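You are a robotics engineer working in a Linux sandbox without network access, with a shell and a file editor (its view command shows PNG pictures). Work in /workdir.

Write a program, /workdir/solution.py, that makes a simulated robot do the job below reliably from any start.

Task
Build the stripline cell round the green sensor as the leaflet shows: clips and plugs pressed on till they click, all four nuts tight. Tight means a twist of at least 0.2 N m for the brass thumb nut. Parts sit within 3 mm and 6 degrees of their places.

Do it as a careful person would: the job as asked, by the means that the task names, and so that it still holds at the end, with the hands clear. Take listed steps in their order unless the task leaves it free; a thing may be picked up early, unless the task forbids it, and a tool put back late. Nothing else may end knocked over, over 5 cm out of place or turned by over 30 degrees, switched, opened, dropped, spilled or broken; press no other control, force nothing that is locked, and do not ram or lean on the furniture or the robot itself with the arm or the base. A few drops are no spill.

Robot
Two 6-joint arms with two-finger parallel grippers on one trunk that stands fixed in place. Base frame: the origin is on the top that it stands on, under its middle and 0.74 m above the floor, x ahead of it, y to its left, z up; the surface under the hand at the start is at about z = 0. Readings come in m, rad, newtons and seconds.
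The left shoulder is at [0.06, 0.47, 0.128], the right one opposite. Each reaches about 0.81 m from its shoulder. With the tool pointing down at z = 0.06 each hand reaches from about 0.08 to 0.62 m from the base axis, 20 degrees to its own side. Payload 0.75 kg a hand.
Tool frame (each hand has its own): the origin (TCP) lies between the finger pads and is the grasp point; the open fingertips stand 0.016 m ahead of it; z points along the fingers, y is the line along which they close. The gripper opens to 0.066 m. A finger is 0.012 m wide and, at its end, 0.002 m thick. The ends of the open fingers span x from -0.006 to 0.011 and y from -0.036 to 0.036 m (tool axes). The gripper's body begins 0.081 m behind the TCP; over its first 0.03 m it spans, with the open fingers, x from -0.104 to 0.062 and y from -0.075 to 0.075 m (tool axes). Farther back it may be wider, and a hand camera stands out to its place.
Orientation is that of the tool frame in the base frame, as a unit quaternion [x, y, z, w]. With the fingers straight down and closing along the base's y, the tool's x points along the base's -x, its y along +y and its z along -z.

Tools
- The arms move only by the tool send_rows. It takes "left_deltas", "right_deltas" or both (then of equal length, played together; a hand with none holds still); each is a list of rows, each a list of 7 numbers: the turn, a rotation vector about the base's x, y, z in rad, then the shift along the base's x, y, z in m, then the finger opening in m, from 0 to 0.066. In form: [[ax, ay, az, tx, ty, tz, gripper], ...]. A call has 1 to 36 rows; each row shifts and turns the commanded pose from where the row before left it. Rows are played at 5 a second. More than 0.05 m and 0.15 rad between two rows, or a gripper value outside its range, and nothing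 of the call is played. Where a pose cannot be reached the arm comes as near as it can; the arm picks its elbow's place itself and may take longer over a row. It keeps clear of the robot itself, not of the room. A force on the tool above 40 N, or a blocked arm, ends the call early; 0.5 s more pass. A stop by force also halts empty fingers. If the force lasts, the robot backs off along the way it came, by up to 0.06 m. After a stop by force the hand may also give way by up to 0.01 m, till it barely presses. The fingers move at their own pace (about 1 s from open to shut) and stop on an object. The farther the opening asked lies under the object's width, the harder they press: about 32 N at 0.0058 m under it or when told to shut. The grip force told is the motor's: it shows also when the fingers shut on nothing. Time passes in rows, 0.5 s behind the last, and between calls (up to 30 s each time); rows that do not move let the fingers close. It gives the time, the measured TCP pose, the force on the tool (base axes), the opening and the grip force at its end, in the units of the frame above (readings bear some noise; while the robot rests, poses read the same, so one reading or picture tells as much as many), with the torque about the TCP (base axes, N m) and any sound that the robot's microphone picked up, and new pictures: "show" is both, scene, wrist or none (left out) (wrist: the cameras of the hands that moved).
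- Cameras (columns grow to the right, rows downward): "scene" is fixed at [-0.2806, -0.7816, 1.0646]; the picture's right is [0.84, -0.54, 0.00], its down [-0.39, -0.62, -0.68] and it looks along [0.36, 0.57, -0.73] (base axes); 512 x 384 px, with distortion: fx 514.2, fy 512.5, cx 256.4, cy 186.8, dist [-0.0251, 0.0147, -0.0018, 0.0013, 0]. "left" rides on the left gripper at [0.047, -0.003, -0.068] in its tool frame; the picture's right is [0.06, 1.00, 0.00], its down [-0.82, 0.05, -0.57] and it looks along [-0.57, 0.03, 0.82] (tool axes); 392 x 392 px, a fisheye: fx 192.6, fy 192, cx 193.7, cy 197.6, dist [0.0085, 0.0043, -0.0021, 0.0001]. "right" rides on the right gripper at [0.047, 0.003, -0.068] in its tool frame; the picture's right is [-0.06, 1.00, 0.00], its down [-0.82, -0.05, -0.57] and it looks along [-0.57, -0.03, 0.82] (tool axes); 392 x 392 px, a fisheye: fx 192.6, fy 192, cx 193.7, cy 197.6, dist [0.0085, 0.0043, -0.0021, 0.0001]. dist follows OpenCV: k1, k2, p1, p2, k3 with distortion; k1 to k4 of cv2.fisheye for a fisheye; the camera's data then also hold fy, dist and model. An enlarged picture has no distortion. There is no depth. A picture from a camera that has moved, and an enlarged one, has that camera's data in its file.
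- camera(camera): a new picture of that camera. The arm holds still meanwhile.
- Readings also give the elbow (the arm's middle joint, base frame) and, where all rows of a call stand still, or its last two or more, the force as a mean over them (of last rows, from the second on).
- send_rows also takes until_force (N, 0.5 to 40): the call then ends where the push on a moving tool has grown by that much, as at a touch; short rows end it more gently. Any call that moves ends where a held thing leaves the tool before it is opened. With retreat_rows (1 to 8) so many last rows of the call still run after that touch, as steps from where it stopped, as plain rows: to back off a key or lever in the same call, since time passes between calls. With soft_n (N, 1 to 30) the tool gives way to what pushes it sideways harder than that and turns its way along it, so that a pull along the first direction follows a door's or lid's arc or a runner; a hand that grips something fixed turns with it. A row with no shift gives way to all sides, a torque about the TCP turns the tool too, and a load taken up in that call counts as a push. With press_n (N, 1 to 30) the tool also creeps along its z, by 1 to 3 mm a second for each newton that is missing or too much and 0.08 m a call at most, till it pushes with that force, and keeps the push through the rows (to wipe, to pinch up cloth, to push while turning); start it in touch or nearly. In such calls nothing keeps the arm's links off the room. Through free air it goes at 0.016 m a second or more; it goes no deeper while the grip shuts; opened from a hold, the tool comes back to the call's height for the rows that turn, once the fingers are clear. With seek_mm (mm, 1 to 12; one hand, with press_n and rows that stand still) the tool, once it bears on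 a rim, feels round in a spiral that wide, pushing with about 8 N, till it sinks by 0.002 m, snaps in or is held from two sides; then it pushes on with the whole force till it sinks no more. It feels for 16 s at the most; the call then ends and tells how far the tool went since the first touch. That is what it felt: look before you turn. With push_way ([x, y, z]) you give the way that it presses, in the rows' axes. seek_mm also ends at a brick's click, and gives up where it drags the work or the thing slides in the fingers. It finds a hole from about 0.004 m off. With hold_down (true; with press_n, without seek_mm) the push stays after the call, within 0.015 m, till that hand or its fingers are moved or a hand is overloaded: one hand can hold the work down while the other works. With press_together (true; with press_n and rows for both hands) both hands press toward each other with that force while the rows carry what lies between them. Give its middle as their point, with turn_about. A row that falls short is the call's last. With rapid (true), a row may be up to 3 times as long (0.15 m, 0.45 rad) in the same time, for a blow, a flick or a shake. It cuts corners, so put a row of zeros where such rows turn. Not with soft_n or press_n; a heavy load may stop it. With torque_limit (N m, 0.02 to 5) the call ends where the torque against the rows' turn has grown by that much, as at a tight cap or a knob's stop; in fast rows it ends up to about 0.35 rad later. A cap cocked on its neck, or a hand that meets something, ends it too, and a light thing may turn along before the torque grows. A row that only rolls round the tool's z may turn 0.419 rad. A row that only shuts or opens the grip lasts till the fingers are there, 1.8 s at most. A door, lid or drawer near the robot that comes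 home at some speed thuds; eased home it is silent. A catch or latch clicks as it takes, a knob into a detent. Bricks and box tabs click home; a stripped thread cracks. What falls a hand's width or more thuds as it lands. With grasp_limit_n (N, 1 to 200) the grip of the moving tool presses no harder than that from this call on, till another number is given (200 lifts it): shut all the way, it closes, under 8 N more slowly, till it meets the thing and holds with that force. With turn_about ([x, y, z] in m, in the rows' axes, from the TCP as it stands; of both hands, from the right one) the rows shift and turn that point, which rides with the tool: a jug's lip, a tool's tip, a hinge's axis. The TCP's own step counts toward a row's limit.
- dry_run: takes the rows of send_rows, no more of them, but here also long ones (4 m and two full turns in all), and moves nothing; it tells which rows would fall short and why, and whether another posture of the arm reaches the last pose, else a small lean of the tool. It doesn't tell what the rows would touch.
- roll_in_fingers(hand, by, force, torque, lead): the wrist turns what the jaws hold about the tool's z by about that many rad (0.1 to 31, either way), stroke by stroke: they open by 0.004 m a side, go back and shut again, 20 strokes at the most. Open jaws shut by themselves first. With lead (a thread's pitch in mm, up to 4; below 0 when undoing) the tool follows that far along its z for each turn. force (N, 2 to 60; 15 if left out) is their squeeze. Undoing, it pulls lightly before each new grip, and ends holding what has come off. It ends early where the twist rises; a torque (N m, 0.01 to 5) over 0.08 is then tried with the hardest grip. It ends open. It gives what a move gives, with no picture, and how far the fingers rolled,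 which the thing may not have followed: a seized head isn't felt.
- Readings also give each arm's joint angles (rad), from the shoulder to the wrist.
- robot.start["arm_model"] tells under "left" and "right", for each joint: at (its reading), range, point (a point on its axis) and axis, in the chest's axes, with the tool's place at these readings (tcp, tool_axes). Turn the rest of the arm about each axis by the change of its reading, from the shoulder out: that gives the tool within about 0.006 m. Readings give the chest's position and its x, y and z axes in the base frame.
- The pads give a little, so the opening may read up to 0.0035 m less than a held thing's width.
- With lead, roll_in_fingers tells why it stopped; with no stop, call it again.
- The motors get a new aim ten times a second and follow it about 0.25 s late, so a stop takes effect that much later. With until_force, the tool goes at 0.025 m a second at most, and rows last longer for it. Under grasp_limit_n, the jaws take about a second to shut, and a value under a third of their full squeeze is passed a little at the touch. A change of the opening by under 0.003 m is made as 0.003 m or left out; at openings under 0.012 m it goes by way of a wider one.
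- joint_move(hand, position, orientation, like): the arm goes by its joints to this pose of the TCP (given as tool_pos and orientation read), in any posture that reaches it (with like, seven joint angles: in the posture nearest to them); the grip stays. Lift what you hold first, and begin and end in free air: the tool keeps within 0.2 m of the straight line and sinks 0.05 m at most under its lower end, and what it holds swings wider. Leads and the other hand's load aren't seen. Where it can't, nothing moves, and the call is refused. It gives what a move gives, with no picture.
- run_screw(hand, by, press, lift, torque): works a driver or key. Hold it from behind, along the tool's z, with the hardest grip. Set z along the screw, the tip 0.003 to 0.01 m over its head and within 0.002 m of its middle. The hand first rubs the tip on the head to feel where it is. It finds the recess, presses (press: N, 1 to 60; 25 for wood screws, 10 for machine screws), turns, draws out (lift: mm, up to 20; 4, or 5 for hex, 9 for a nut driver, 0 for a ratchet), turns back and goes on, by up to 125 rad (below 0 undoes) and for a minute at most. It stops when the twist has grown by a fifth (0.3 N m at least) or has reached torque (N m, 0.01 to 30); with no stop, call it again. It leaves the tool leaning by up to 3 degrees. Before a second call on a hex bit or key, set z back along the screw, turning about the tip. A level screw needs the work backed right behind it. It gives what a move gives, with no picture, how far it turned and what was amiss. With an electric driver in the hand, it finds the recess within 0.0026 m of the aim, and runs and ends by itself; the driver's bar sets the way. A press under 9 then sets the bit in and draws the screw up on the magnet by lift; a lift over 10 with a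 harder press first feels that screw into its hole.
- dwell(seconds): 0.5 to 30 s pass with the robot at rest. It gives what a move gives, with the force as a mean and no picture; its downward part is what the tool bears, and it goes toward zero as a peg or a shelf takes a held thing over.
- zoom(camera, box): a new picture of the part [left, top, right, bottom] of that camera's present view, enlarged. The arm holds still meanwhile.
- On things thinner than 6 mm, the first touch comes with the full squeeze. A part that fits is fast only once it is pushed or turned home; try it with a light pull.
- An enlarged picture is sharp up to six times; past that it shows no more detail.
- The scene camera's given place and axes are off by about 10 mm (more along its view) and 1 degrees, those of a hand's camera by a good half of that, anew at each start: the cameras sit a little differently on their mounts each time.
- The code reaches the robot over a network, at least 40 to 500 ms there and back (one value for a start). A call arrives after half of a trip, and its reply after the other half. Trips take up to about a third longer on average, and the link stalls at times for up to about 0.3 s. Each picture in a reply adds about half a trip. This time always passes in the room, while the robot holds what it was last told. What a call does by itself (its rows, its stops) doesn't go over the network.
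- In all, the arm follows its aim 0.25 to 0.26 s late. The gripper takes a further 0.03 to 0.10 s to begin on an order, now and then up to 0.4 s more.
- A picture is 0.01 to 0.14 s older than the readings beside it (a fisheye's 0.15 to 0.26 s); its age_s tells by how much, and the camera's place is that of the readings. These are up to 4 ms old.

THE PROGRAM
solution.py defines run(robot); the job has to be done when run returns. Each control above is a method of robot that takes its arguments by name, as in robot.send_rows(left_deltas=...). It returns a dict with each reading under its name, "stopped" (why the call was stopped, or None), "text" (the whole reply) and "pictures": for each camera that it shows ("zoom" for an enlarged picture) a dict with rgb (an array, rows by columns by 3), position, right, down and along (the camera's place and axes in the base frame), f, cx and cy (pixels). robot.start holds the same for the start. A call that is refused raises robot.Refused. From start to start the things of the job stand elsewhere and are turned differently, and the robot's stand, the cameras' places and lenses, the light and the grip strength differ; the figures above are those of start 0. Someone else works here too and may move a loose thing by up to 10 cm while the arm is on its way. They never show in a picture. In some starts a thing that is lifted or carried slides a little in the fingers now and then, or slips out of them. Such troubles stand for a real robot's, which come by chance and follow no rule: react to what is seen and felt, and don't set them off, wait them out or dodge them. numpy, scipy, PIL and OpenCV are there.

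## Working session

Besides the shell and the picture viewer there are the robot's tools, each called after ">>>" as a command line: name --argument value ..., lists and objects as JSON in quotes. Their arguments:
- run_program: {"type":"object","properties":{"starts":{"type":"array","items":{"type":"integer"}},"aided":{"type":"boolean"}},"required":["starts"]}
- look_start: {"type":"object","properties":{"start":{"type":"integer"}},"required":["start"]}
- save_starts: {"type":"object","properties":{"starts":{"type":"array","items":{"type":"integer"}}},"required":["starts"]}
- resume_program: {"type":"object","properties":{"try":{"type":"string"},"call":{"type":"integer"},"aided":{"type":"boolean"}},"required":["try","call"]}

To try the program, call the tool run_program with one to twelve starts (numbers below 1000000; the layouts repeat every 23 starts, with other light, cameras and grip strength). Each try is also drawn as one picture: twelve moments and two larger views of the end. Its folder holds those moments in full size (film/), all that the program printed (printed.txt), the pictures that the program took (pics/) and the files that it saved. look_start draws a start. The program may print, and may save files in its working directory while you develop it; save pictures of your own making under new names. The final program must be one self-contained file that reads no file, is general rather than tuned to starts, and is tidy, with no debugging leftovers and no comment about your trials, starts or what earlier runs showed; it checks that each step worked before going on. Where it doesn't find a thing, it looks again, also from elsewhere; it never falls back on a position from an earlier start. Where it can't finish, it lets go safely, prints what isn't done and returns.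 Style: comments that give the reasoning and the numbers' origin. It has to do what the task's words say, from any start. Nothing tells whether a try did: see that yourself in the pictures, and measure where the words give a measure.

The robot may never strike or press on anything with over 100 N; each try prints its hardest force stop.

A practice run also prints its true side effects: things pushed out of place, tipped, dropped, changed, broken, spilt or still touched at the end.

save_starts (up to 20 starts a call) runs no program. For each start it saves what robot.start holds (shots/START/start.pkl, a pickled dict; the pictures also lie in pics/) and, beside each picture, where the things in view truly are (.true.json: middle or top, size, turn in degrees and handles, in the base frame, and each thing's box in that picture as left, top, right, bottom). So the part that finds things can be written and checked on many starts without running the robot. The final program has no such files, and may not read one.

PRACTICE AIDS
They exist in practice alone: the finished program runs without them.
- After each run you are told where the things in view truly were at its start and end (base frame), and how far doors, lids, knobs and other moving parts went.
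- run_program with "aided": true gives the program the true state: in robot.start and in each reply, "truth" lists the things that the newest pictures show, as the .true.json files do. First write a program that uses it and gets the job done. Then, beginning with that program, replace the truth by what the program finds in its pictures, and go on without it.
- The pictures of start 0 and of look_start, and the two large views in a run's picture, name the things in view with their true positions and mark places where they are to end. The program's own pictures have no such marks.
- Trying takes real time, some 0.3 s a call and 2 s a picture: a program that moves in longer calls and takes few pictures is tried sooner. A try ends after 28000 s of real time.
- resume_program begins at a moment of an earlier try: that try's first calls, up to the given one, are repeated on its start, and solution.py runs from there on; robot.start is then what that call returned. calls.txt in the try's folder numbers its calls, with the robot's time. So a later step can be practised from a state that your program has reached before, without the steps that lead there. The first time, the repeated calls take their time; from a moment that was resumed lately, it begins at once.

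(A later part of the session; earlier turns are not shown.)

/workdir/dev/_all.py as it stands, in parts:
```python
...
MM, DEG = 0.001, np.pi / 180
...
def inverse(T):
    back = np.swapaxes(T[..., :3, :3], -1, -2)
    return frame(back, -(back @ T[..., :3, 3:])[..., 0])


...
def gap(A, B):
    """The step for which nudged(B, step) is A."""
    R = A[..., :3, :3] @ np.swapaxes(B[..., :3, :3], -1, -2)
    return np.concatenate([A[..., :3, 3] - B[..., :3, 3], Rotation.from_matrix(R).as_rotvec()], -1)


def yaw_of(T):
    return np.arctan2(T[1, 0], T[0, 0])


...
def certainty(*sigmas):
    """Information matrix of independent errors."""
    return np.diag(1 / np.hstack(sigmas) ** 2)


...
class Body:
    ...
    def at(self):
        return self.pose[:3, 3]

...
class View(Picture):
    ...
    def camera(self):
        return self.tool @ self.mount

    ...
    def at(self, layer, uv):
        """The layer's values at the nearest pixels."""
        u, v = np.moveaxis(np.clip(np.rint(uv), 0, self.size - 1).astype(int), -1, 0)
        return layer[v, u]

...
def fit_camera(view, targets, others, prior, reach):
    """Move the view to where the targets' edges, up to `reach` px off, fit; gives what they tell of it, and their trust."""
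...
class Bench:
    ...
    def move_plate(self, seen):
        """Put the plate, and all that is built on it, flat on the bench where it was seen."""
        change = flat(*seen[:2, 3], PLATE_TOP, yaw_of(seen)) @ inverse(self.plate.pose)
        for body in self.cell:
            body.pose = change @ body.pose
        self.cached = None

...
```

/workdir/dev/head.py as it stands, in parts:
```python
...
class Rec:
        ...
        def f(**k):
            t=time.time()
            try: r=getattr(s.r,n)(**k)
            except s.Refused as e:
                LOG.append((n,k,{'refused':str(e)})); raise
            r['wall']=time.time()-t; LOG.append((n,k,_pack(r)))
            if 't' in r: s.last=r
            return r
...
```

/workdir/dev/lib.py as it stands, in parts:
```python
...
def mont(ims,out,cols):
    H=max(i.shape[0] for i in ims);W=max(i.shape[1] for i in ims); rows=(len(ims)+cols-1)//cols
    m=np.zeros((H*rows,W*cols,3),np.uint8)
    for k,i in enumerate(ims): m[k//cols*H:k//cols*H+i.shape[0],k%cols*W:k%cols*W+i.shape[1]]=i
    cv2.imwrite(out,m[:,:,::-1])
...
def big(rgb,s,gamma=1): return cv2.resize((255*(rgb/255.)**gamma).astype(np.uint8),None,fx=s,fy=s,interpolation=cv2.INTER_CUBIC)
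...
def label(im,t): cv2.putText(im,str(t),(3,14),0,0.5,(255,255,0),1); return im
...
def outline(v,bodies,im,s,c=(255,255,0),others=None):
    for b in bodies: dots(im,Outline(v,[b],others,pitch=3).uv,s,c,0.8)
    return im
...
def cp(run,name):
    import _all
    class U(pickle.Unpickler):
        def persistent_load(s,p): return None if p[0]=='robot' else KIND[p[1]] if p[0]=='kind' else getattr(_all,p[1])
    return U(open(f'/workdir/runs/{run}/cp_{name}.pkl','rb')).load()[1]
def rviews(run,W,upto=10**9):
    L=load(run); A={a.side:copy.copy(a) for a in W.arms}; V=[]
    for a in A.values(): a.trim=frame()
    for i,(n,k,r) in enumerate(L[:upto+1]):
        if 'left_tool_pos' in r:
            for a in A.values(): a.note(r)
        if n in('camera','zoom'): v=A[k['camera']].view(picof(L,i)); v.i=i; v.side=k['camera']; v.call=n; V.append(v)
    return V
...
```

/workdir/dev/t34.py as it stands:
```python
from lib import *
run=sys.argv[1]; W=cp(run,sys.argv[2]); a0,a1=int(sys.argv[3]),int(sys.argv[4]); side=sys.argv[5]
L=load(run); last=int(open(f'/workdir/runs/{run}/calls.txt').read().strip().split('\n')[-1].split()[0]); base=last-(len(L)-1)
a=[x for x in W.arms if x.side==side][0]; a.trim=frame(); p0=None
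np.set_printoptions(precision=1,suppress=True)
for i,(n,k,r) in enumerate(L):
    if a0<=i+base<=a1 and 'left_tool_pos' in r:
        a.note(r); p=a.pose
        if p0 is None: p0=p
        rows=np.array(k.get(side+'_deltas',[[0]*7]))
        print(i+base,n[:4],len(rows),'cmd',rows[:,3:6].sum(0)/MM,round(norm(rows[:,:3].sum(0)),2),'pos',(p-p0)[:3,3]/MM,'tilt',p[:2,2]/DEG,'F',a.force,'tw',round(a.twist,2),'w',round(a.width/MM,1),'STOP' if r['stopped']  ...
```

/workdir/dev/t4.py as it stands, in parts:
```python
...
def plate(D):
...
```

>>> resume_program --try "037_start1" --call 421

```text
start 1: the program crashed; ended at 787 s after 129 calls; force stops 0; side effects: none; picture: runs/040_start1/film.png
truly, at the start (base frame, m): pillar middle [0.386, 0.239, 0.044], turned 175.0 degrees; pillar middle [0.382, 0.187, 0.044], turned 175.0 degrees; pillar middle [0.334, 0.243, 0.044], turned 175.0 degrees; pillar middle [0.33, 0.191, 0.044], turned 175.0 degrees; white insulator middle [0.521, 0.109, 0.017], turned 115.0 degrees; white insulator middle [0.342, 0.344, 0.017], turned 37.0 degrees; green sensor middle [0.067, -0.294, 0.009], turned -16.0 degrees; copper strip middle [0.457, 0.115, 0.013], turned -90.0 degrees; cell roof middle [0.469, -0.118, 0.026], turned -87.0 degrees; brass thumb nut middle [0.412, -0.262, 0.009], turned -84.0 degrees; brass thumb nut middle [0.347, -0.357, 0.009], turned -26.0 degrees; brass thumb nut middle [0.227, -0.226, 0.017], turned 180.0 degrees; brass thumb nut middle [0.479, -0.298, 0.009], turned -114.0 degrees; contact clip middle [0.255, 0.304, 0.008], turned 100.0 degrees; contact clip middle [0.167, 0.324, 0.008], turned 15.0 degrees; blue attenuator middle [0.252, -0.276, 0.033], turned 53.0 degrees
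truly, at the end (base frame, m): pillar middle [0.348, -0.071, 0.048], turned 180.0 degrees; cell roof middle [0.29, -0.022, 0.098], turned -88.0 degrees; brass thumb nut middle [0.236, -0.076, 0.099], turned -155.0 degrees; brass thumb nut middle [0.343, 0.032, 0.101], turned 94.0 degrees; brass thumb nut middle [0.232, 0.028, 0.101], turned 134.0 degrees; brass thumb nut middle [0.348, -0.071, 0.1], turned 139.0 degrees; blue attenuator middle [0.252, -0.276, 0.033], turned 53.0 degrees; red load middle [0.186, -0.344, 0.009], turned -143.0 degrees; cell base middle [0.29, -0.022, 0.05], turned -88.0 degrees; roof rest middle [0.469, -0.118, 0.006], turned -87.0 degrees; coaxial plug holder middle [0.35, -0.27, 0.007], turned -90.0 degrees; brass nut board middle [0.253, -0.252, 0.004], turned -90.0 degrees; septum rest middle [0.457, 0.115, 0.006], turned -90.0 degrees; leaflet middle [0.668, -0.107, 0.133], turned -89.0 degrees; cell parts board middle [0.304, 0.221, 0.01], turned -94.0 degrees
[425]   seen roof r [-0.1 -0.2  2.8 -1.9  0. ] 0.74 U 83.45
[429]     bear 7 [ 1.6 -0.2 -2.3]  [-6.  -0.8  9.5]
[430]     bear 7 [-1.6 -0.   0.4]  [10.7  6.8 11. ]
[431]     bear 7 [-0.1  1.3 -0.3]  [ -4.7 -16.2   7.2]
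[432]     bear 7 [ 0.1 -1.5 -0.1]  [ 3.6 12.8  7.2]
[433]     bear 7 [-0.3  0.6  0. ]  [-0.7 -9.4  8.6]
[441]   seen nut r [ 0.  -0.2  0.9 -0.1 -0.3] 0.59 U 94.34
[473] screw [ 0.34 -0.08] 0.0 13.82 7 6 5 11 [-3]16 [-3]13 [-3]-18STOP 9 19 *30 35 34 36 25 34 27 36 35
[478]   seen nut r [-0.3  1.   4.8 -0.3 -0.3] 0.58 U 91.77
[495]   seen roof l [-0.1  0.3  1.2  0.1 -0.3] 0.76 U 84.64
[499]     bear 7 [-0.1  0.5 -0.1]  [-10.    9.7   7. ]
[500]     bear 7 [-1.2 -1.2 -0.4]  [ 8.5 -6.8 12.7]
[501]     bear 7 [-0.   1.6  0.4]  [  1.5 -15.3  10.1]
[502]     bear 7 [ 1.1 -1.5 -0.4]  [-6.8 15.1  8.4]
[503]     bear 7 [-0.4  0.8  0.1]  [-1.1 -8.4 11.4]
[513]   seen nut r [ 0.2 -0.4  0.8  0.1 -0.8] 0.61 U 94.18
[538] screw [ 0.24 -0.08] 0.0 13.91 5 5 7 5 [-3]23 [-3]22 [-3]-25STOP 26 33 36
[541]   weak plate [0.45 0.42 0.35]
[543]   seen nut r [-5.9 -2.2  6.  -0.3 -0.4] 0.6 U 92.92
Trouble: the nut is not on its seat
[543] TROUBLE above
[548]   weak plate [0.52 0.52 0.52]
[550]   seen nut r [-13.  -14.2  13.1 -46.4  80.6] 0.55 L 87.35
Traceback (most recent call last):
  File "solution.py", line 2351, in run
    W.build(); W.clear_off()
    ~~~~~~~^^
  File "solution.py", line 2177, in build
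    self.tighten_nuts()
    ~~~~~~~~~~~~~~~~~^^
  File "solution.py", line 2205, in tighten_nuts
    self.persist(self.loosen, other)
    ~~~~~~~~~~~~^^^^^^^^^^^^^^^^^^^^
  File "solution.py", line 2091, in persist
    return step(*arguments)
  File "solution.py", line 2074, in loosen
    arm, _ = self.grip_nut(nut, WRIST_END)
             ~~~~~~~~~~~~~^^^^^^^^^^^^^^^^
  File "solution.py", line 2029, in grip_nut
    pose = self.hover(arm, pose, nut)
  File "solution.py", line 1983, in hover
    self.bench.built.remove(part)
    ~~~~~~~~~~~~~~~~~~~~~~~^^^^^^
ValueError: list.remove(x): x not in list
```

```bash
cd /workdir/dev && cp ../runs/037_start1/cp_nuts.pkl ../runs/040_start1/ && python t34.py 040_start1 nuts 446 462 right | cut -c1-130; cat > t40.py <<'E'
from lib import *
W=cp('037_start1','nuts'); V=[v for v in rviews('040_start1',W) if v.call=='camera']
ims=[]
for v in V:
    out=[]; fits=[]
    for reach in (3,8,24):
        t=copy.copy(v); _,tr=fit_camera(t,W.bench.cell,[],certainty(8*MM,8*MM,0.7*MM,0.002,0.002,0.04),reach)
        g=gap(v.camera@inverse(t.camera)@W.plate.pose,W.plate.pose); fits.append((tr,t)); out.append(f'{tr:.2f} {g[0]/MM:5.1f} {g[1]/MM:5.1f} {g[5]/DEG:5.1f}')
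    W.bench.move_plate(v.camera@inverse(max(fits,key=lambda f:f[0])[1].camera)@W.plate.pose)
    print(v.i+421,' | '.join(out),W.plate.at[:2],round(yaw_of(W.plate.pose)/DEG,1))
    if v.i+421 in(541,548):
        im=big(v.rgb,2)
        for b in W.bench.cell: outline(v,[b],im,2,others=[o for o in W.bench.cell if o is not b])
        ims.append(label(im[:620],v.i+421))
mont(ims,'/workdir/tmp/m.png',2)
E
python t40.py
```

```text
446 send 4 cmd [  0.8  -1.3 -35.6] 0.07 pos [0. 0. 0.] tilt [ 0.  -0.1] F [0.8 0.8 2.6] tw -0.06 w 35.5 
447 send 2 cmd [ 0.   0.1 -7.1] 0.01 pos [ 0.6 -0.7 -7.4] tilt [-0.2 -0.3] F [0.2 0.4 2.7] tw 0.02 w 35.5 
448 send 1 cmd [0. 0. 0.] 0.0 pos [ 0.2 -0.5 -9.7] tilt [-0.3 -0.1] F [2.6 5.5 6. ] tw 0.1 w 22.9 
449 send 4 cmd [-2.1 -0.2 -5.5] 0.01 pos [ 0.1 -0.5 -9.7] tilt [-0.1  0.1] F [ 2.5  4.  11.2] tw -0.02 w 22.9 
450 send 15 cmd [0. 0. 0.] 5.8 pos [ 1.4 -0.5 -9.6] tilt [-0.1 -0. ] F [-0.8 -1.6  4.7] tw 0.16 w 23.2 
451 send 2 cmd [ 2.6  2.5 10.4] 0.03 pos [ 1.6 -0.6 -9.5] tilt [-0.1  0. ] F [-1.5 -0.9 -0.2] tw -0.07 w 23.2 
452 send 1 cmd [0. 0. 0.] 0.0 pos [ 2.  -0.1 -9.5] tilt [0.  0.2] F [ 1.4  1.4 -0.4] tw 0.01 w 35.2 
453 send 15 cmd [0. 0. 0.] 5.79 pos [ 1.8  0.5 -9.3] tilt [0.1 0.4] F [ 0.3 -0.9 -0.8] tw -0.09 w 35.2 
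454 send 1 cmd [0. 0. 0.] 0.0 pos [ 1.6  0.7 -9.3] tilt [0.2 0.3] F [ 0.4  1.5 -0.1] tw -0.12 w 23.2 
455 send 15 cmd [0. 0. 0.] 5.8 pos [ 1.9  0.7 -9.5] tilt [0.1 0.3] F [0.8 1.  0.8] tw 0.13 w 23.2 
456 send 1 cmd [0. 0. 0.] 0.0 pos [ 1.4  0.4 -9.4] tilt [-0.1  0.2] F [ 1.4  1.5 -0.9] tw 0.06 w 35.2 
457 send 15 cmd [0. 0. 0.] 5.8 pos [ 2.1  0.6 -9.2] tilt [0.1 0.4] F [3.8 3.  1. ] tw -0.06 w 35.2 
458 send 1 cmd [0. 0. 0.] 0.0 pos [ 1.5  0.3 -9.5] tilt [-0.   0.4] F [-1.3 -2.5  0.8] tw -0.03 w 22.6 
459 send 15 cmd [0. 0. 0.] 5.8 pos [ 1.2  1.1 -9.5] tilt [0.4 0.6] F [2.3 3.8 1.2] tw -0.18 w 22.6 STOP
460 send 1 cmd [0. 0. 0.] 0.04 pos [ 1.2  1.2 -9.5] tilt [0.4 0.7] F [ 1.5 -0.1  0.2] tw 0.09 w 22.6 
461 send 1 cmd [0. 0. 0.] 0.04 pos [ 1.2  1.3 -9.5] tilt [0.4 0.7] F [4.  5.5 1.3] tw 0.19 w 22.6 
462 send 1 cmd [0. 0. 0.] 0.2 pos [ 1.3  1.2 -9.4] tilt [0.7 0.5] F [-0.4 -2.   0.4] tw 0.3 w 22.6 
424 0.68  -2.2   1.1  -0.3 | 0.68  -2.2   1.1  -0.3 | 0.68  -2.2   1.1  -0.3 [ 0.2811 -0.0231] 0.8
425 0.68   0.7  -0.0  -0.1 | 0.68   0.7  -0.0  -0.1 | 0.68   0.7  -0.0  -0.1 [ 0.2817 -0.0231] 0.7
439 0.69  -0.3  -0.7  -0.1 | 0.69  -0.3  -0.7  -0.0 | 0.69  -0.3  -0.7  -0.1 [ 0.2815 -0.0238] 0.7
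440 0.70  -0.0  -0.0   0.0 | 0.70  -0.1  -0.0   0.0 | 0.70  -0.0  -0.0   0.0 [ 0.2814 -0.0238] 0.7
476 0.18  -2.1   0.8   2.7 | 0.68   9.2   2.5   2.1 | 0.69   9.2   2.5   2.1 [ 0.2906 -0.0213] 2.8
477 0.67  -0.9   0.2   0.2 | 0.67  -0.9   0.2   0.2 | 0.67  -0.9   0.2   0.2 [ 0.2897 -0.0211] 3.0
494 0.80   0.6  -0.2   0.0 | 0.80   0.6  -0.1   0.0 | 0.79   0.6  -0.2   0.0 [ 0.2903 -0.0212] 3.1
495 0.80  -0.0   0.1   0.0 | 0.80  -0.0   0.1   0.0 | 0.80  -0.0   0.1   0.0 [ 0.2903 -0.0212] 3.1
511 0.70  -0.7   0.2  -0.3 | 0.70  -0.7   0.2  -0.3 | 0.70  -0.7   0.2  -0.3 [ 0.2896 -0.021 ] 2.8
512 0.70  -0.0   0.0   0.0 | 0.70  -0.0   0.0   0.0 | 0.70  -0.0   0.0   0.0 [ 0.2895 -0.021 ] 2.8
541 0.49  -2.3  -5.1   0.9 | 0.52  -2.5  -5.0   0.7 | 0.65  -2.9  -4.9   0.5 [ 0.2866 -0.0259] 3.2
542 0.64  -0.2   0.2   0.0 | 0.64  -0.2   0.1   0.0 | 0.64  -0.2   0.2   0.0 [ 0.2865 -0.0257] 3.3
548 0.66  -0.1   0.3  -0.0 | 0.42   1.0  -0.4   1.0 | 0.33   3.1  -2.0   2.7 [ 0.2864 -0.0254] 3.2
549 0.67  -0.0   0.0   0.0 | 0.33   3.1  -1.7   2.8 | 0.33   3.1  -1.8   2.9 [ 0.2864 -0.0254] 3.2
```

View /workdir/tmp/m.png

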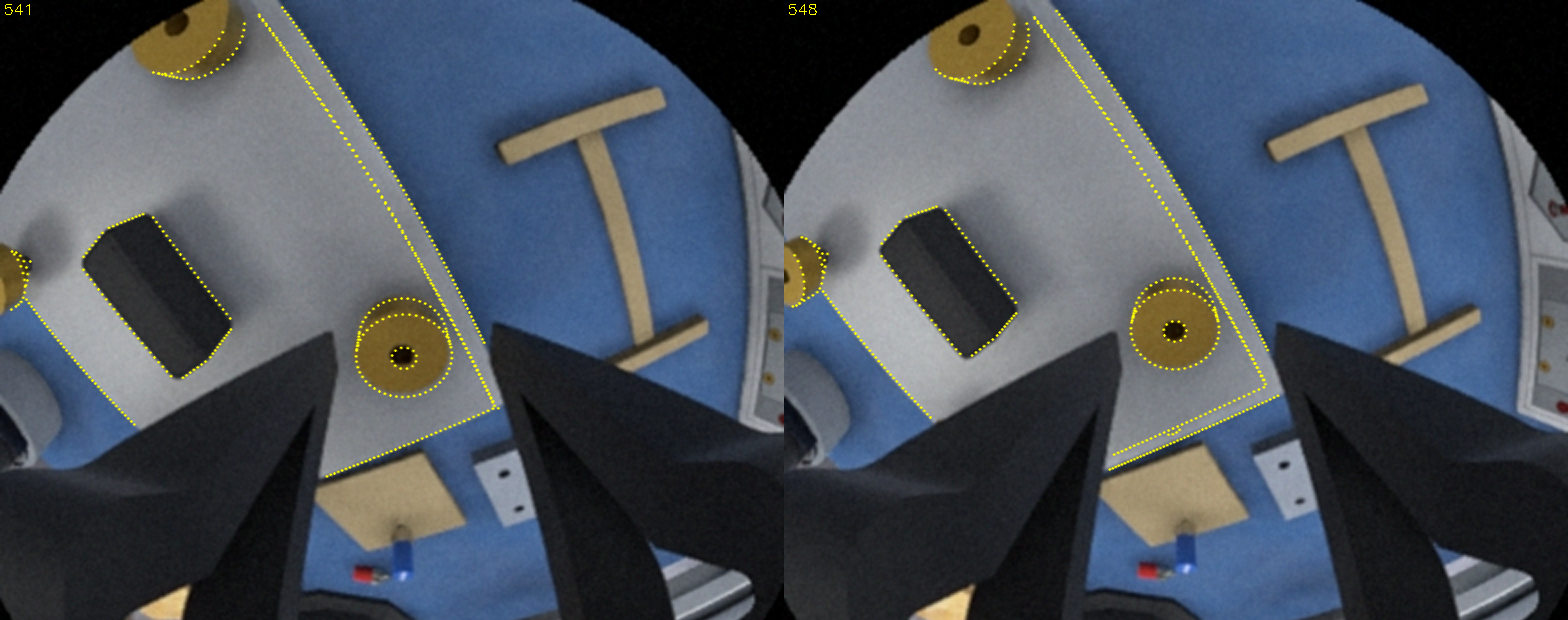

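```bash
cd /workdir && wc -l src/*.py dev/*.py && cat src/87_skills.py
```

```text
    99 src/10_geom.py
    76 src/20_cam.py
   184 src/30_solids.py
   141 src/35_parts.py
    67 src/38_view.py
   159 src/40_fit.py
    88 src/50_kin.py
   208 src/60_arm.py
   134 src/65_calib.py
   129 src/70_find.py
   188 src/75_bench.py
   141 src/80_plan.py
   145 src/85_job.py
   317 src/87_skills.py
   153 src/90_run.py
  2229 dev/_all.py
    43 dev/cam0.py
    19 dev/col1.py
    34 dev/col2.py
    12 dev/ctl1.py
    15 dev/ctl2.py
    64 dev/dimfit.py
    53 dev/dims.py
    18 dev/e1.py
    26 dev/e2.py
    23 dev/e3.py
    31 dev/e4.py
     5 dev/ed.py
    26 dev/exp_head.py
    14 dev/fing1.py
    69 dev/fing2.py
    62 dev/head.py
    32 dev/kin1.py
    41 dev/kin2.py
    94 dev/lib.py
    16 dev/m1.py
     8 dev/m2.py
    14 dev/m3.py
     7 dev/m4.py
    38 dev/m5.py
     5 dev/mk.py
    38 dev/platefit.py
    12 dev/s1.py
     7 dev/shw.py
    53 dev/spies.py
    17 dev/t1.py
    14 dev/t10.py
    16 dev/t11.py
    15 dev/t12.py
     9 dev/t13.py
    17 dev/t14.py
    12 dev/t15.py
    13 dev/t16.py
    17 dev/t17.py
    31 dev/t18.py
    22 dev/t19.py
    14 dev/t2.py
    14 dev/t20.py
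    13 dev/t21.py
    15 dev/t22.py
    20 dev/t23.py
    14 dev/t24.py
     8 dev/t25.py
     9 dev/t26.py
    17 dev/t27.py
     9 dev/t28.py
    23 dev/t29.py
     5 dev/t3.py
    10 dev/t30.py
     6 dev/t31.py
    23 dev/t32.py
    10 dev/t33.py
    11 dev/t34.py
    11 dev/t35.py
    15 dev/t36.py
    17 dev/t37.py
    11 dev/t38.py
    14 dev/t39.py
    27 dev/t4.py
    15 dev/t40.py
    11 dev/t5.py
    14 dev/t6.py
    20 dev/t7.py
    24 dev/t8.py
    20 dev/t9.py
    21 dev/x0.py
    26 dev/x1.py
    24 dev/x2.py
    10 dev/x3.py
    15 dev/x4.py
  6036 total


WRIST_END = 2.9                                          # the last joint turns 3.05 rad each way
RUN_DOWN = 12 * np.pi                                    # a nut goes 6 mm from the thread's start to the roof, 1 mm a turn


class Fitter(Worker):
    """Taking parts up and putting them on."""
    last_spot = np.array([0.25, 0, 0])                   # where a part was last handled, missed or lost

    def direct_plan(self, part, relief, ways):
        """The best way to bring the part straight to a seat that is still open, or None."""
        kind, plans = part.kind, []
        for seat in self.bench.open_seats(kind):
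            goals = self.plate.pose @ seat @ (SPINS if kind.round else HALF_TURNS)
            plans.append(best_plan(ways, goals, relief, kind.entry + 0.03))
        return cheapest(plans)

    def relay_plan(self, part, relief, ways):
        """The best way to set the part down elsewhere, to be taken anew by the other hand or from another side."""
        plans = []
        for stops in itertools.islice(self.bench.free_places(part.kind, relief), 14):
            for stop in stops:
                plan = best_plan(ways, stop.pose @ spins_of(stop), relief, 0.04)
                if plan:
                    onward = self.direct_plan(stop, relief, ways_to_take(self.arms, stop, relief))
                    # A part that stands on its head may have to be laid down and then turned round as well.
                    plan.cost += onward.cost if onward else 20 + norm(stop.middle - self.plate.at) - stop.pose[2, 2]
                    plan.direct = False
                    plans.append(plan)
            if sum(plan.cost < 6 for plan in plans) > 3:
                break
        return cheapest(plans)

    def plan(self, part, aside=False, holder=None):
        """How to go on with this part, loose or in the `holder`'s fingers; with `aside`, only to another loose place."""
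        relief = self.bench.relief([] if holder else [part])
        ways = [Plan(0, holder, part, frame(), inverse(part.pose), None)] if holder else ways_to_take(self.arms, part, relief)
        direct = None if aside else self.direct_plan(part, relief, ways)
        if direct and direct.cost < 4:
            return direct
        relay = self.relay_plan(part, relief, ways)
        return direct if direct and (not relay or direct.cost < relay.cost + 0.5) else relay

    def examine(self, arm, part):
        """The loose part as it lies now, from close above it; None if it isn't there."""
        kind, others = part.kind, self.bench.bodies([part])
        view = arm.look()
        if kind.large:
            seen = settle([view], part, others, 6 * MM)
        else:
            view = arm.zoom(view, part.middle + (1.2 * part.radius + 6 * MM) * AROUND)
            near = norm(view.grid - view.project(part.middle), axis=-1) < (0.4 * part.radius + 6 * MM) * view.scale(part.middle)
            leads = guesses(view, kind, kind.rests, near, view.covered([]), [], part.bottom)
            fits = [settle([view], part, others, 4 * MM), best_fit([view], leads, others)]
            seen = max(filter(None, fits), key=lambda fit: fit.trust + 0.03 * (fit is fits[0]))
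        return seen if seen.trust > 0.35 else None

    def approach(self, plan, replan):
        """Hover over the part till a close look bears the plan out; gives the plan as it then stands."""
        for _ in range(4):
            arm, hover = plan.arm, shifted(plan.pick, Z * 0.045)
            arm.grip = opening_for(plan.part.kind)
            self.travel(arm, hover)
            seen = self.examine(arm, plan.part)
            self.bench.replace(plan.part, seen)
            self.last_spot = plan.part.middle
            if not seen:
                self.bench.phantoms.append(plan.part)
                raise Trouble(f"the {plan.part.kind.name} is no longer where it was")
            before, plan = plan, replan(seen)
            if not plan:
                raise Trouble(f"the {seen.kind.name} lies where it can't be taken")
            change = gap(plan.pick, before.pick)
            if plan.arm is arm and norm(change[:3]) < 15 * MM and norm(change[3:]) < 25 * DEG:
                return plan
        raise Trouble(f"the {seen.kind.name} looks different from each side")

    def grip(self, arm, part, pick):
        """Come down round the part and shut the fingers on it."""
        if norm(gap(pick, arm.pose)[[0, 1, 3, 4, 5]] * [1, 1, 0.05, 0.05, 0.05]) > 4 * MM:
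            arm.line(shifted(pick, Z * 0.04))
        # The arm is soft: if a finger lands on the part, 12 mm more of the way press with only some 12 N.
        landing = part.corners[:, 2].max() - apply(pick, FINGER[0])[:, 2].min()
        if landing > 15 * MM and arm.line(shifted(pick, Z * (landing - 12 * MM)), 0.012, True) > 9 * MM:
            raise Trouble(f"a finger landed on the {part.kind.name}")
        arm.reach(pick, 1.6 * MM, 1.5 * MM)
        arm.set_grip(0)
        if not arm.feels(part.kind):
            raise Trouble(f"the fingers did not get the {part.kind.name}")

    def take(self, plan):
        arm, part = plan.arm, plan.part
        try:
            self.grip(arm, part, plan.pick)
        except Trouble:
            arm.shunned.append(plan.pick)
            raise
        # The pads centre the part and square it to themselves; only within their plane does it stay as it was.
        planned = inverse(plan.grip)
        arm.held = part.moved(nudged(planned, gap(inverse(arm.pose) @ plan.start, planned) * [1, 0, 1, 0, 1, 0]))
        self.bench.replace(part, None)
        if part.kind is PILLAR and part.rest is UPRIGHT and part.bottom > 4 * MM:
            self.bench.pegs.append(Body(PEG, flat(*part.at)))
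        arm.line(shifted(arm.pose, Z * 0.04), 0.01)

    def check_hold(self, arm, view):
        """Measure how the part sits in the fingers."""
        held, = arm.load(view.tool)
        views = [view] if held.kind.large else [arm.zoom(view, held.middle + 1.1 * held.radius * AROUND)]
        axes, fits = np.kron(np.eye(2), view.tool[:3, :3]), []
        for shift, tilt, reach in ((1, 1, 2), (4, 10, 8)):      # as it was gripped, or after a slide (mm, degrees, mm)
            prior = certainty(np.array([shift, 0.4, shift]) * MM, np.array([0.5, tilt, 0.5]) * DEG)
            fit, _, trust = fit_body(views, held, [], axes @ prior @ axes.T, reach * MM)
            fit.trust = trust * colours_agree(views, fit, [])
            fits.append(fit)
        self.fits = fits
        held = fits[bool(fits[1].trust > fits[0].trust + 0.05)]
        arm.held = held.moved(inverse(view.tool) @ held.pose)

    def take_aim(self, arm, view, spot):
        """Trim the arm's model so that it agrees with the plate as seen from here, above all round this spot of it."""
        self.follow_plate(arm, view)
        prior = certainty([1.5 * MM] * 3, [0.007] * 3)
        info, _ = fit_camera(view, self.bench.cell, arm.load(view.tool), prior, 3)
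        arm.trim = view.tool @ inverse(arm.bent.pose(view.q))
        # The parts that are on have about 0.5 mm of play, so only the plate's own pins and studs count close up.
        prior = np.linalg.inv(np.linalg.inv(prior + info) + np.diag(np.square([0.7 * MM, 0.7 * MM, 0, 0, 0, 0])))
        view = arm.zoom(view, apply(self.plate.pose, spot) + 0.025 * AROUND)
        _, trust = fit_camera(view, [self.plate], arm.load(view.tool) + self.bench.built, prior, 12)
        arm.trim = view.tool @ inverse(arm.bent.pose(view.q))
        return trust

    def on_plate(self, pose):
        return inverse(self.plate.pose) @ pose

    def insert(self, arm, seat):
        """Bring the held part over its pin, stud or socket and down onto its seat (in the plate's frame)."""
        kind = arm.held.kind

        def above(height, aside=np.zeros(2)):
            return shifted(self.plate.pose @ seat, np.r_[aside, height]) @ inverse(arm.held.pose)

        def offset():
            return (arm.pose @ arm.held.pose - self.plate.pose @ seat)[:3, 3]

        # The chamfers catch a part that comes within about 1.2 mm. Where a light tap finds it blocked, the true
        # place is not that near, and the next tap goes to where it then most likely is.
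        places = np.mgrid[-16:17, -16:17].transpose(1, 2, 0) * 0.25 * MM
        odds = (1 + np.square(places / MM).sum(-1) / 3) ** -3
        self.travel(arm, above(kind.entry + 0.03))
        for attempt in range(12):
            if attempt % 3 == 0:
                if attempt:
                    arm.line(above(kind.entry + 0.03))
                view = arm.look()
                self.check_hold(arm, view)
                self.take_aim(arm, view, seat[:3, 3] + Z * kind.entry)
            aim = places.reshape(-1, 2)[ndimage.gaussian_filter(odds, 3).argmax()]
            arm.reach(above(kind.entry + 5 * MM, aim), 1.5 * MM, 3.5 * MM)
            arm.line(above(kind.entry - 6 * MM, aim), 4 * MM, True)
            if kind is SENSOR:                           # rubbed across its nest it tips in; rubbed along, it drops in
                self.rub(arm, above(0), 3 * MM)
            elif kind.entry + 2.5 * MM > offset()[2] > kind.entry - 3 * MM:
                arm.bear(7)
            if offset()[2] < kind.entry - 3 * MM:
                break
            odds *= 1 - 0.8 * np.exp(-np.square((places - offset()[:2]) / (1.2 * MM)).sum(-1))
        else:
            arm.shunned.append(above(0))
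            raise Trouble(f"the {kind.name} does not go on")
        if kind.entry > 0.02:
            arm.line(above(7 * MM, offset()[:2]), 0.01, True)
        for _ in range(2):                               # friction may hold it back by some millimetres
            if offset()[2] > kind.proud + 1.5 * MM:
                arm.line(above(kind.proud - 2 * MM, offset()[:2]), 4 * MM, True)
        if offset()[2] > kind.proud + 0.012:
            raise Trouble(f"the {kind.name} sticks half way")
        if kind is ROOF:                                 # it can hang on its studs, 3 mm short of the pillars
            self.rub(arm, arm.pose, 2 * MM)

    def rub(self, arm, pose, reach):
        """Push lightly, and slide the tool to both sides of this pose: across the plate, along it, and back."""
        for way in (X, -X, Y, -Y, 0 * X):
            arm.bear(7, (self.plate.pose[:3, :3] @ way * reach + (pose - arm.pose)[:3, 3]) * [1, 1, 0])

    def set_down(self, arm, goal):
        """Put the held part on the bench. Its height is known to 3 mm, so the arm aims that much lower."""
        self.travel(arm, shifted(goal, Z * 0.035) @ inverse(arm.held.pose))
        self.check_hold(arm, arm.look())
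        for height in (5 * MM, -3 * MM):
            arm.line(shifted(goal, Z * height) @ inverse(arm.held.pose), 8 * MM, True)
        arm.bear(4)

    def let_go(self, arm, opening):
        arm.bear(0)
        arm.held = None
        arm.set_grip(opening)
        self.lift(arm)

    def lift(self, arm):
        """Rise by 40 mm. A command that lay deep in what was touched may need a second move to get there."""
        above = shifted(arm.pose, Z * 0.04)
        if arm.line(above) < -0.015:
            arm.line(above)

    def hand_for(self, poses, opening, but=()):
        """The arm, and the one of these tool poses, that suit each other best."""
        relief = self.bench.relief(but)
        costs = np.array([pose_costs(arm, poses, relief, opening, 0.04) for arm in self.arms])
        if np.isinf(costs.min()):
            raise Trouble("neither hand can get there")
        side, best = np.unravel_index(costs.argmin(), costs.shape)
        return self.arms[side], poses[best]

    def hover(self, arm, pose, part):
        """Go over a tool pose at a part that is built in; gives that pose as a close look at the part corrects it."""
        self.travel(arm, shifted(pose, Z * 0.04))
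        arm.settle_aim()
        own = inverse(part.pose) @ pose
        self.follow_plate(arm, arm.look())
        seen = self.examine(arm, part)
        if not seen or not self.in_place(seen, part):
            self.bench.built.remove(part)
            self.bench.loose += filter(None, [seen])
            self.last_spot = part.middle
            raise Trouble(f"the {part.kind.name} is not on its seat")
        return shifted(part.pose @ own, (seen.middle - part.middle) * [1, 1, 0])

    @staticmethod
    def in_place(seen, part):
        return seen.rest is UPRIGHT and norm(gap(seen.pose, part.pose) / [0.004, 0.004, 0.008, 0.15, 0.15, np.inf]) < 1

    def press_home(self, part):
        """Press on the part's top with the shut fingertips; in a grip it would slide from about 22 N on."""
        top = np.r_[part.at[:2], part.corners[:, 2].max()]
        tips = frame(p=-FINGER[0][:2].mean(0))
        poses = np.concatenate([frame(p=top) @ SPINS @ frame(pointing(0, Y * lean * DEG)) @ tips for lean in (0, -10, 10)])
        arm, pose = self.hand_for(poses, opening_for(part.kind), [part])
        arm.grip = opening_for(part.kind)
        pose = self.hover(arm, pose, part)
        arm.set_grip(0)
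        arm.reach(shifted(pose, Z * 6 * MM), 1.5 * MM, 3 * MM)
        arm.line(shifted(pose, Z * -2 * MM), 4 * MM, True)
        for force in (18, 30):                           # push fits take up to 25 N; the robot stops at 40 N
            if self.clicks == part.clicks:
                arm.bear(force)
        arm.bear(0)
        self.lift(arm)
        if self.clicks == part.clicks:
            arm.shunned.append(pose)
            raise Trouble(f"the {part.kind.name} does not click")

    def shake_roof(self, roof):
        """Take the roof by its handle, and rub it down onto the pillars."""
        arm, pose = self.hand_for(roof.pose @ HALF_TURNS @ grip_on(ROOF, 0), opening_for(ROOF), [roof])
        arm.grip = opening_for(ROOF)
        self.grip(arm, roof, self.hover(arm, pose, roof))
        self.rub(arm, arm.pose, 2 * MM)
        self.let_go(arm, opening_for(ROOF))

    def grip_nut(self, nut, wrist):
        """Grip a nut on its stud with the wrist at this angle; gives the arm, and the twist that its friction reads as."""
        # The nut has to be on the tool's axis. The fingertips stay 4.5 mm over the roof as it runs down between them.
        spot = np.r_[nut.at[:2], PLATE_TOP + NUT.seats[0][2, 3] + 4.5 * MM + FINGER[0][0, 2]]
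        arm, pose = self.hand_for(frame(p=spot) @ SPINS @ frame(INVERTED), opening_for(NUT), [nut])
        pose = pose @ frame(about(Z, wrist - arm.bent.solve(pose)[5] * arm.chain.senses[5]))
        pose = pose @ frame(p=-0.8 * MM * X)             # the pads' middle is a little off that axis
        arm.grip, idle = opening_for(NUT), []
        pose = self.hover(arm, pose, nut)
        for _ in range(4):
            arm.roll(0.02)
            idle.append(arm.twist)
        self.grip(arm, nut, pose)
        return arm, np.mean(idle[1:])

    def turn_nut(self, arm, nut, angle, **options):
        """Turn the gripped nut on, with a new grip first if the wrist has no room; gives False if it blocked."""
        if arm.wrist + angle > WRIST_END + 0.05:
            arm.set_grip(opening_for(NUT))
            arm.roll(-WRIST_END - arm.wrist)
            arm.set_grip(0)
        if not arm.feels(NUT):
            raise Trouble("the nut has left the fingers")
        start = arm.wrist
        free = arm.roll(angle, **options)
        nut.turned += arm.wrist - start
        return free

    def screw(self, nut):
        """Run the nut down and tighten it."""
        arm, idle = self.grip_nut(nut, -WRIST_END)
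        free = True
        while free and nut.turned < RUN_DOWN - 3:
            first = nut.turned < 1                       # the thread takes only under a light push
            if first:
                arm.bear(4)
            free = self.turn_nut(arm, nut, 2 * WRIST_END, torque_limit=0.2) and arm.twist - idle < 0.2
            if first:
                arm.bear(0)
        # On its seat the nut's twist grows by 0.7 N m for each rad. A reading scatters by 0.025 N m, so the last two
        # count. From about 0.35 N m on the pads ride over the nut's corners, so they are not turned on for long.
        twists, strained = [0, 0], 0
        while min(twists[-2:]) < 0.27 and strained < 16 and len(twists) < 110:
            strained = strained + 1 if max(twists[-2:]) > 0.12 else 0
            self.turn_nut(arm, nut, 0.04 if strained or len(twists) < 4 else 0.2)
            twists.append(arm.twist - idle)
        self.let_go(arm, opening_for(NUT))
        if np.minimum(twists[1:], twists[:-1]).max() < 0.22:
            nut.turned = min(nut.turned, RUN_DOWN - 4)
            raise Trouble("a nut does not get tight")

    def loosen(self, nut):
        """Back the nut off by nearly a turn."""
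        arm, _ = self.grip_nut(nut, WRIST_END)
        self.turn_nut(arm, nut, -2 * WRIST_END)
        self.let_go(arm, opening_for(NUT))
```

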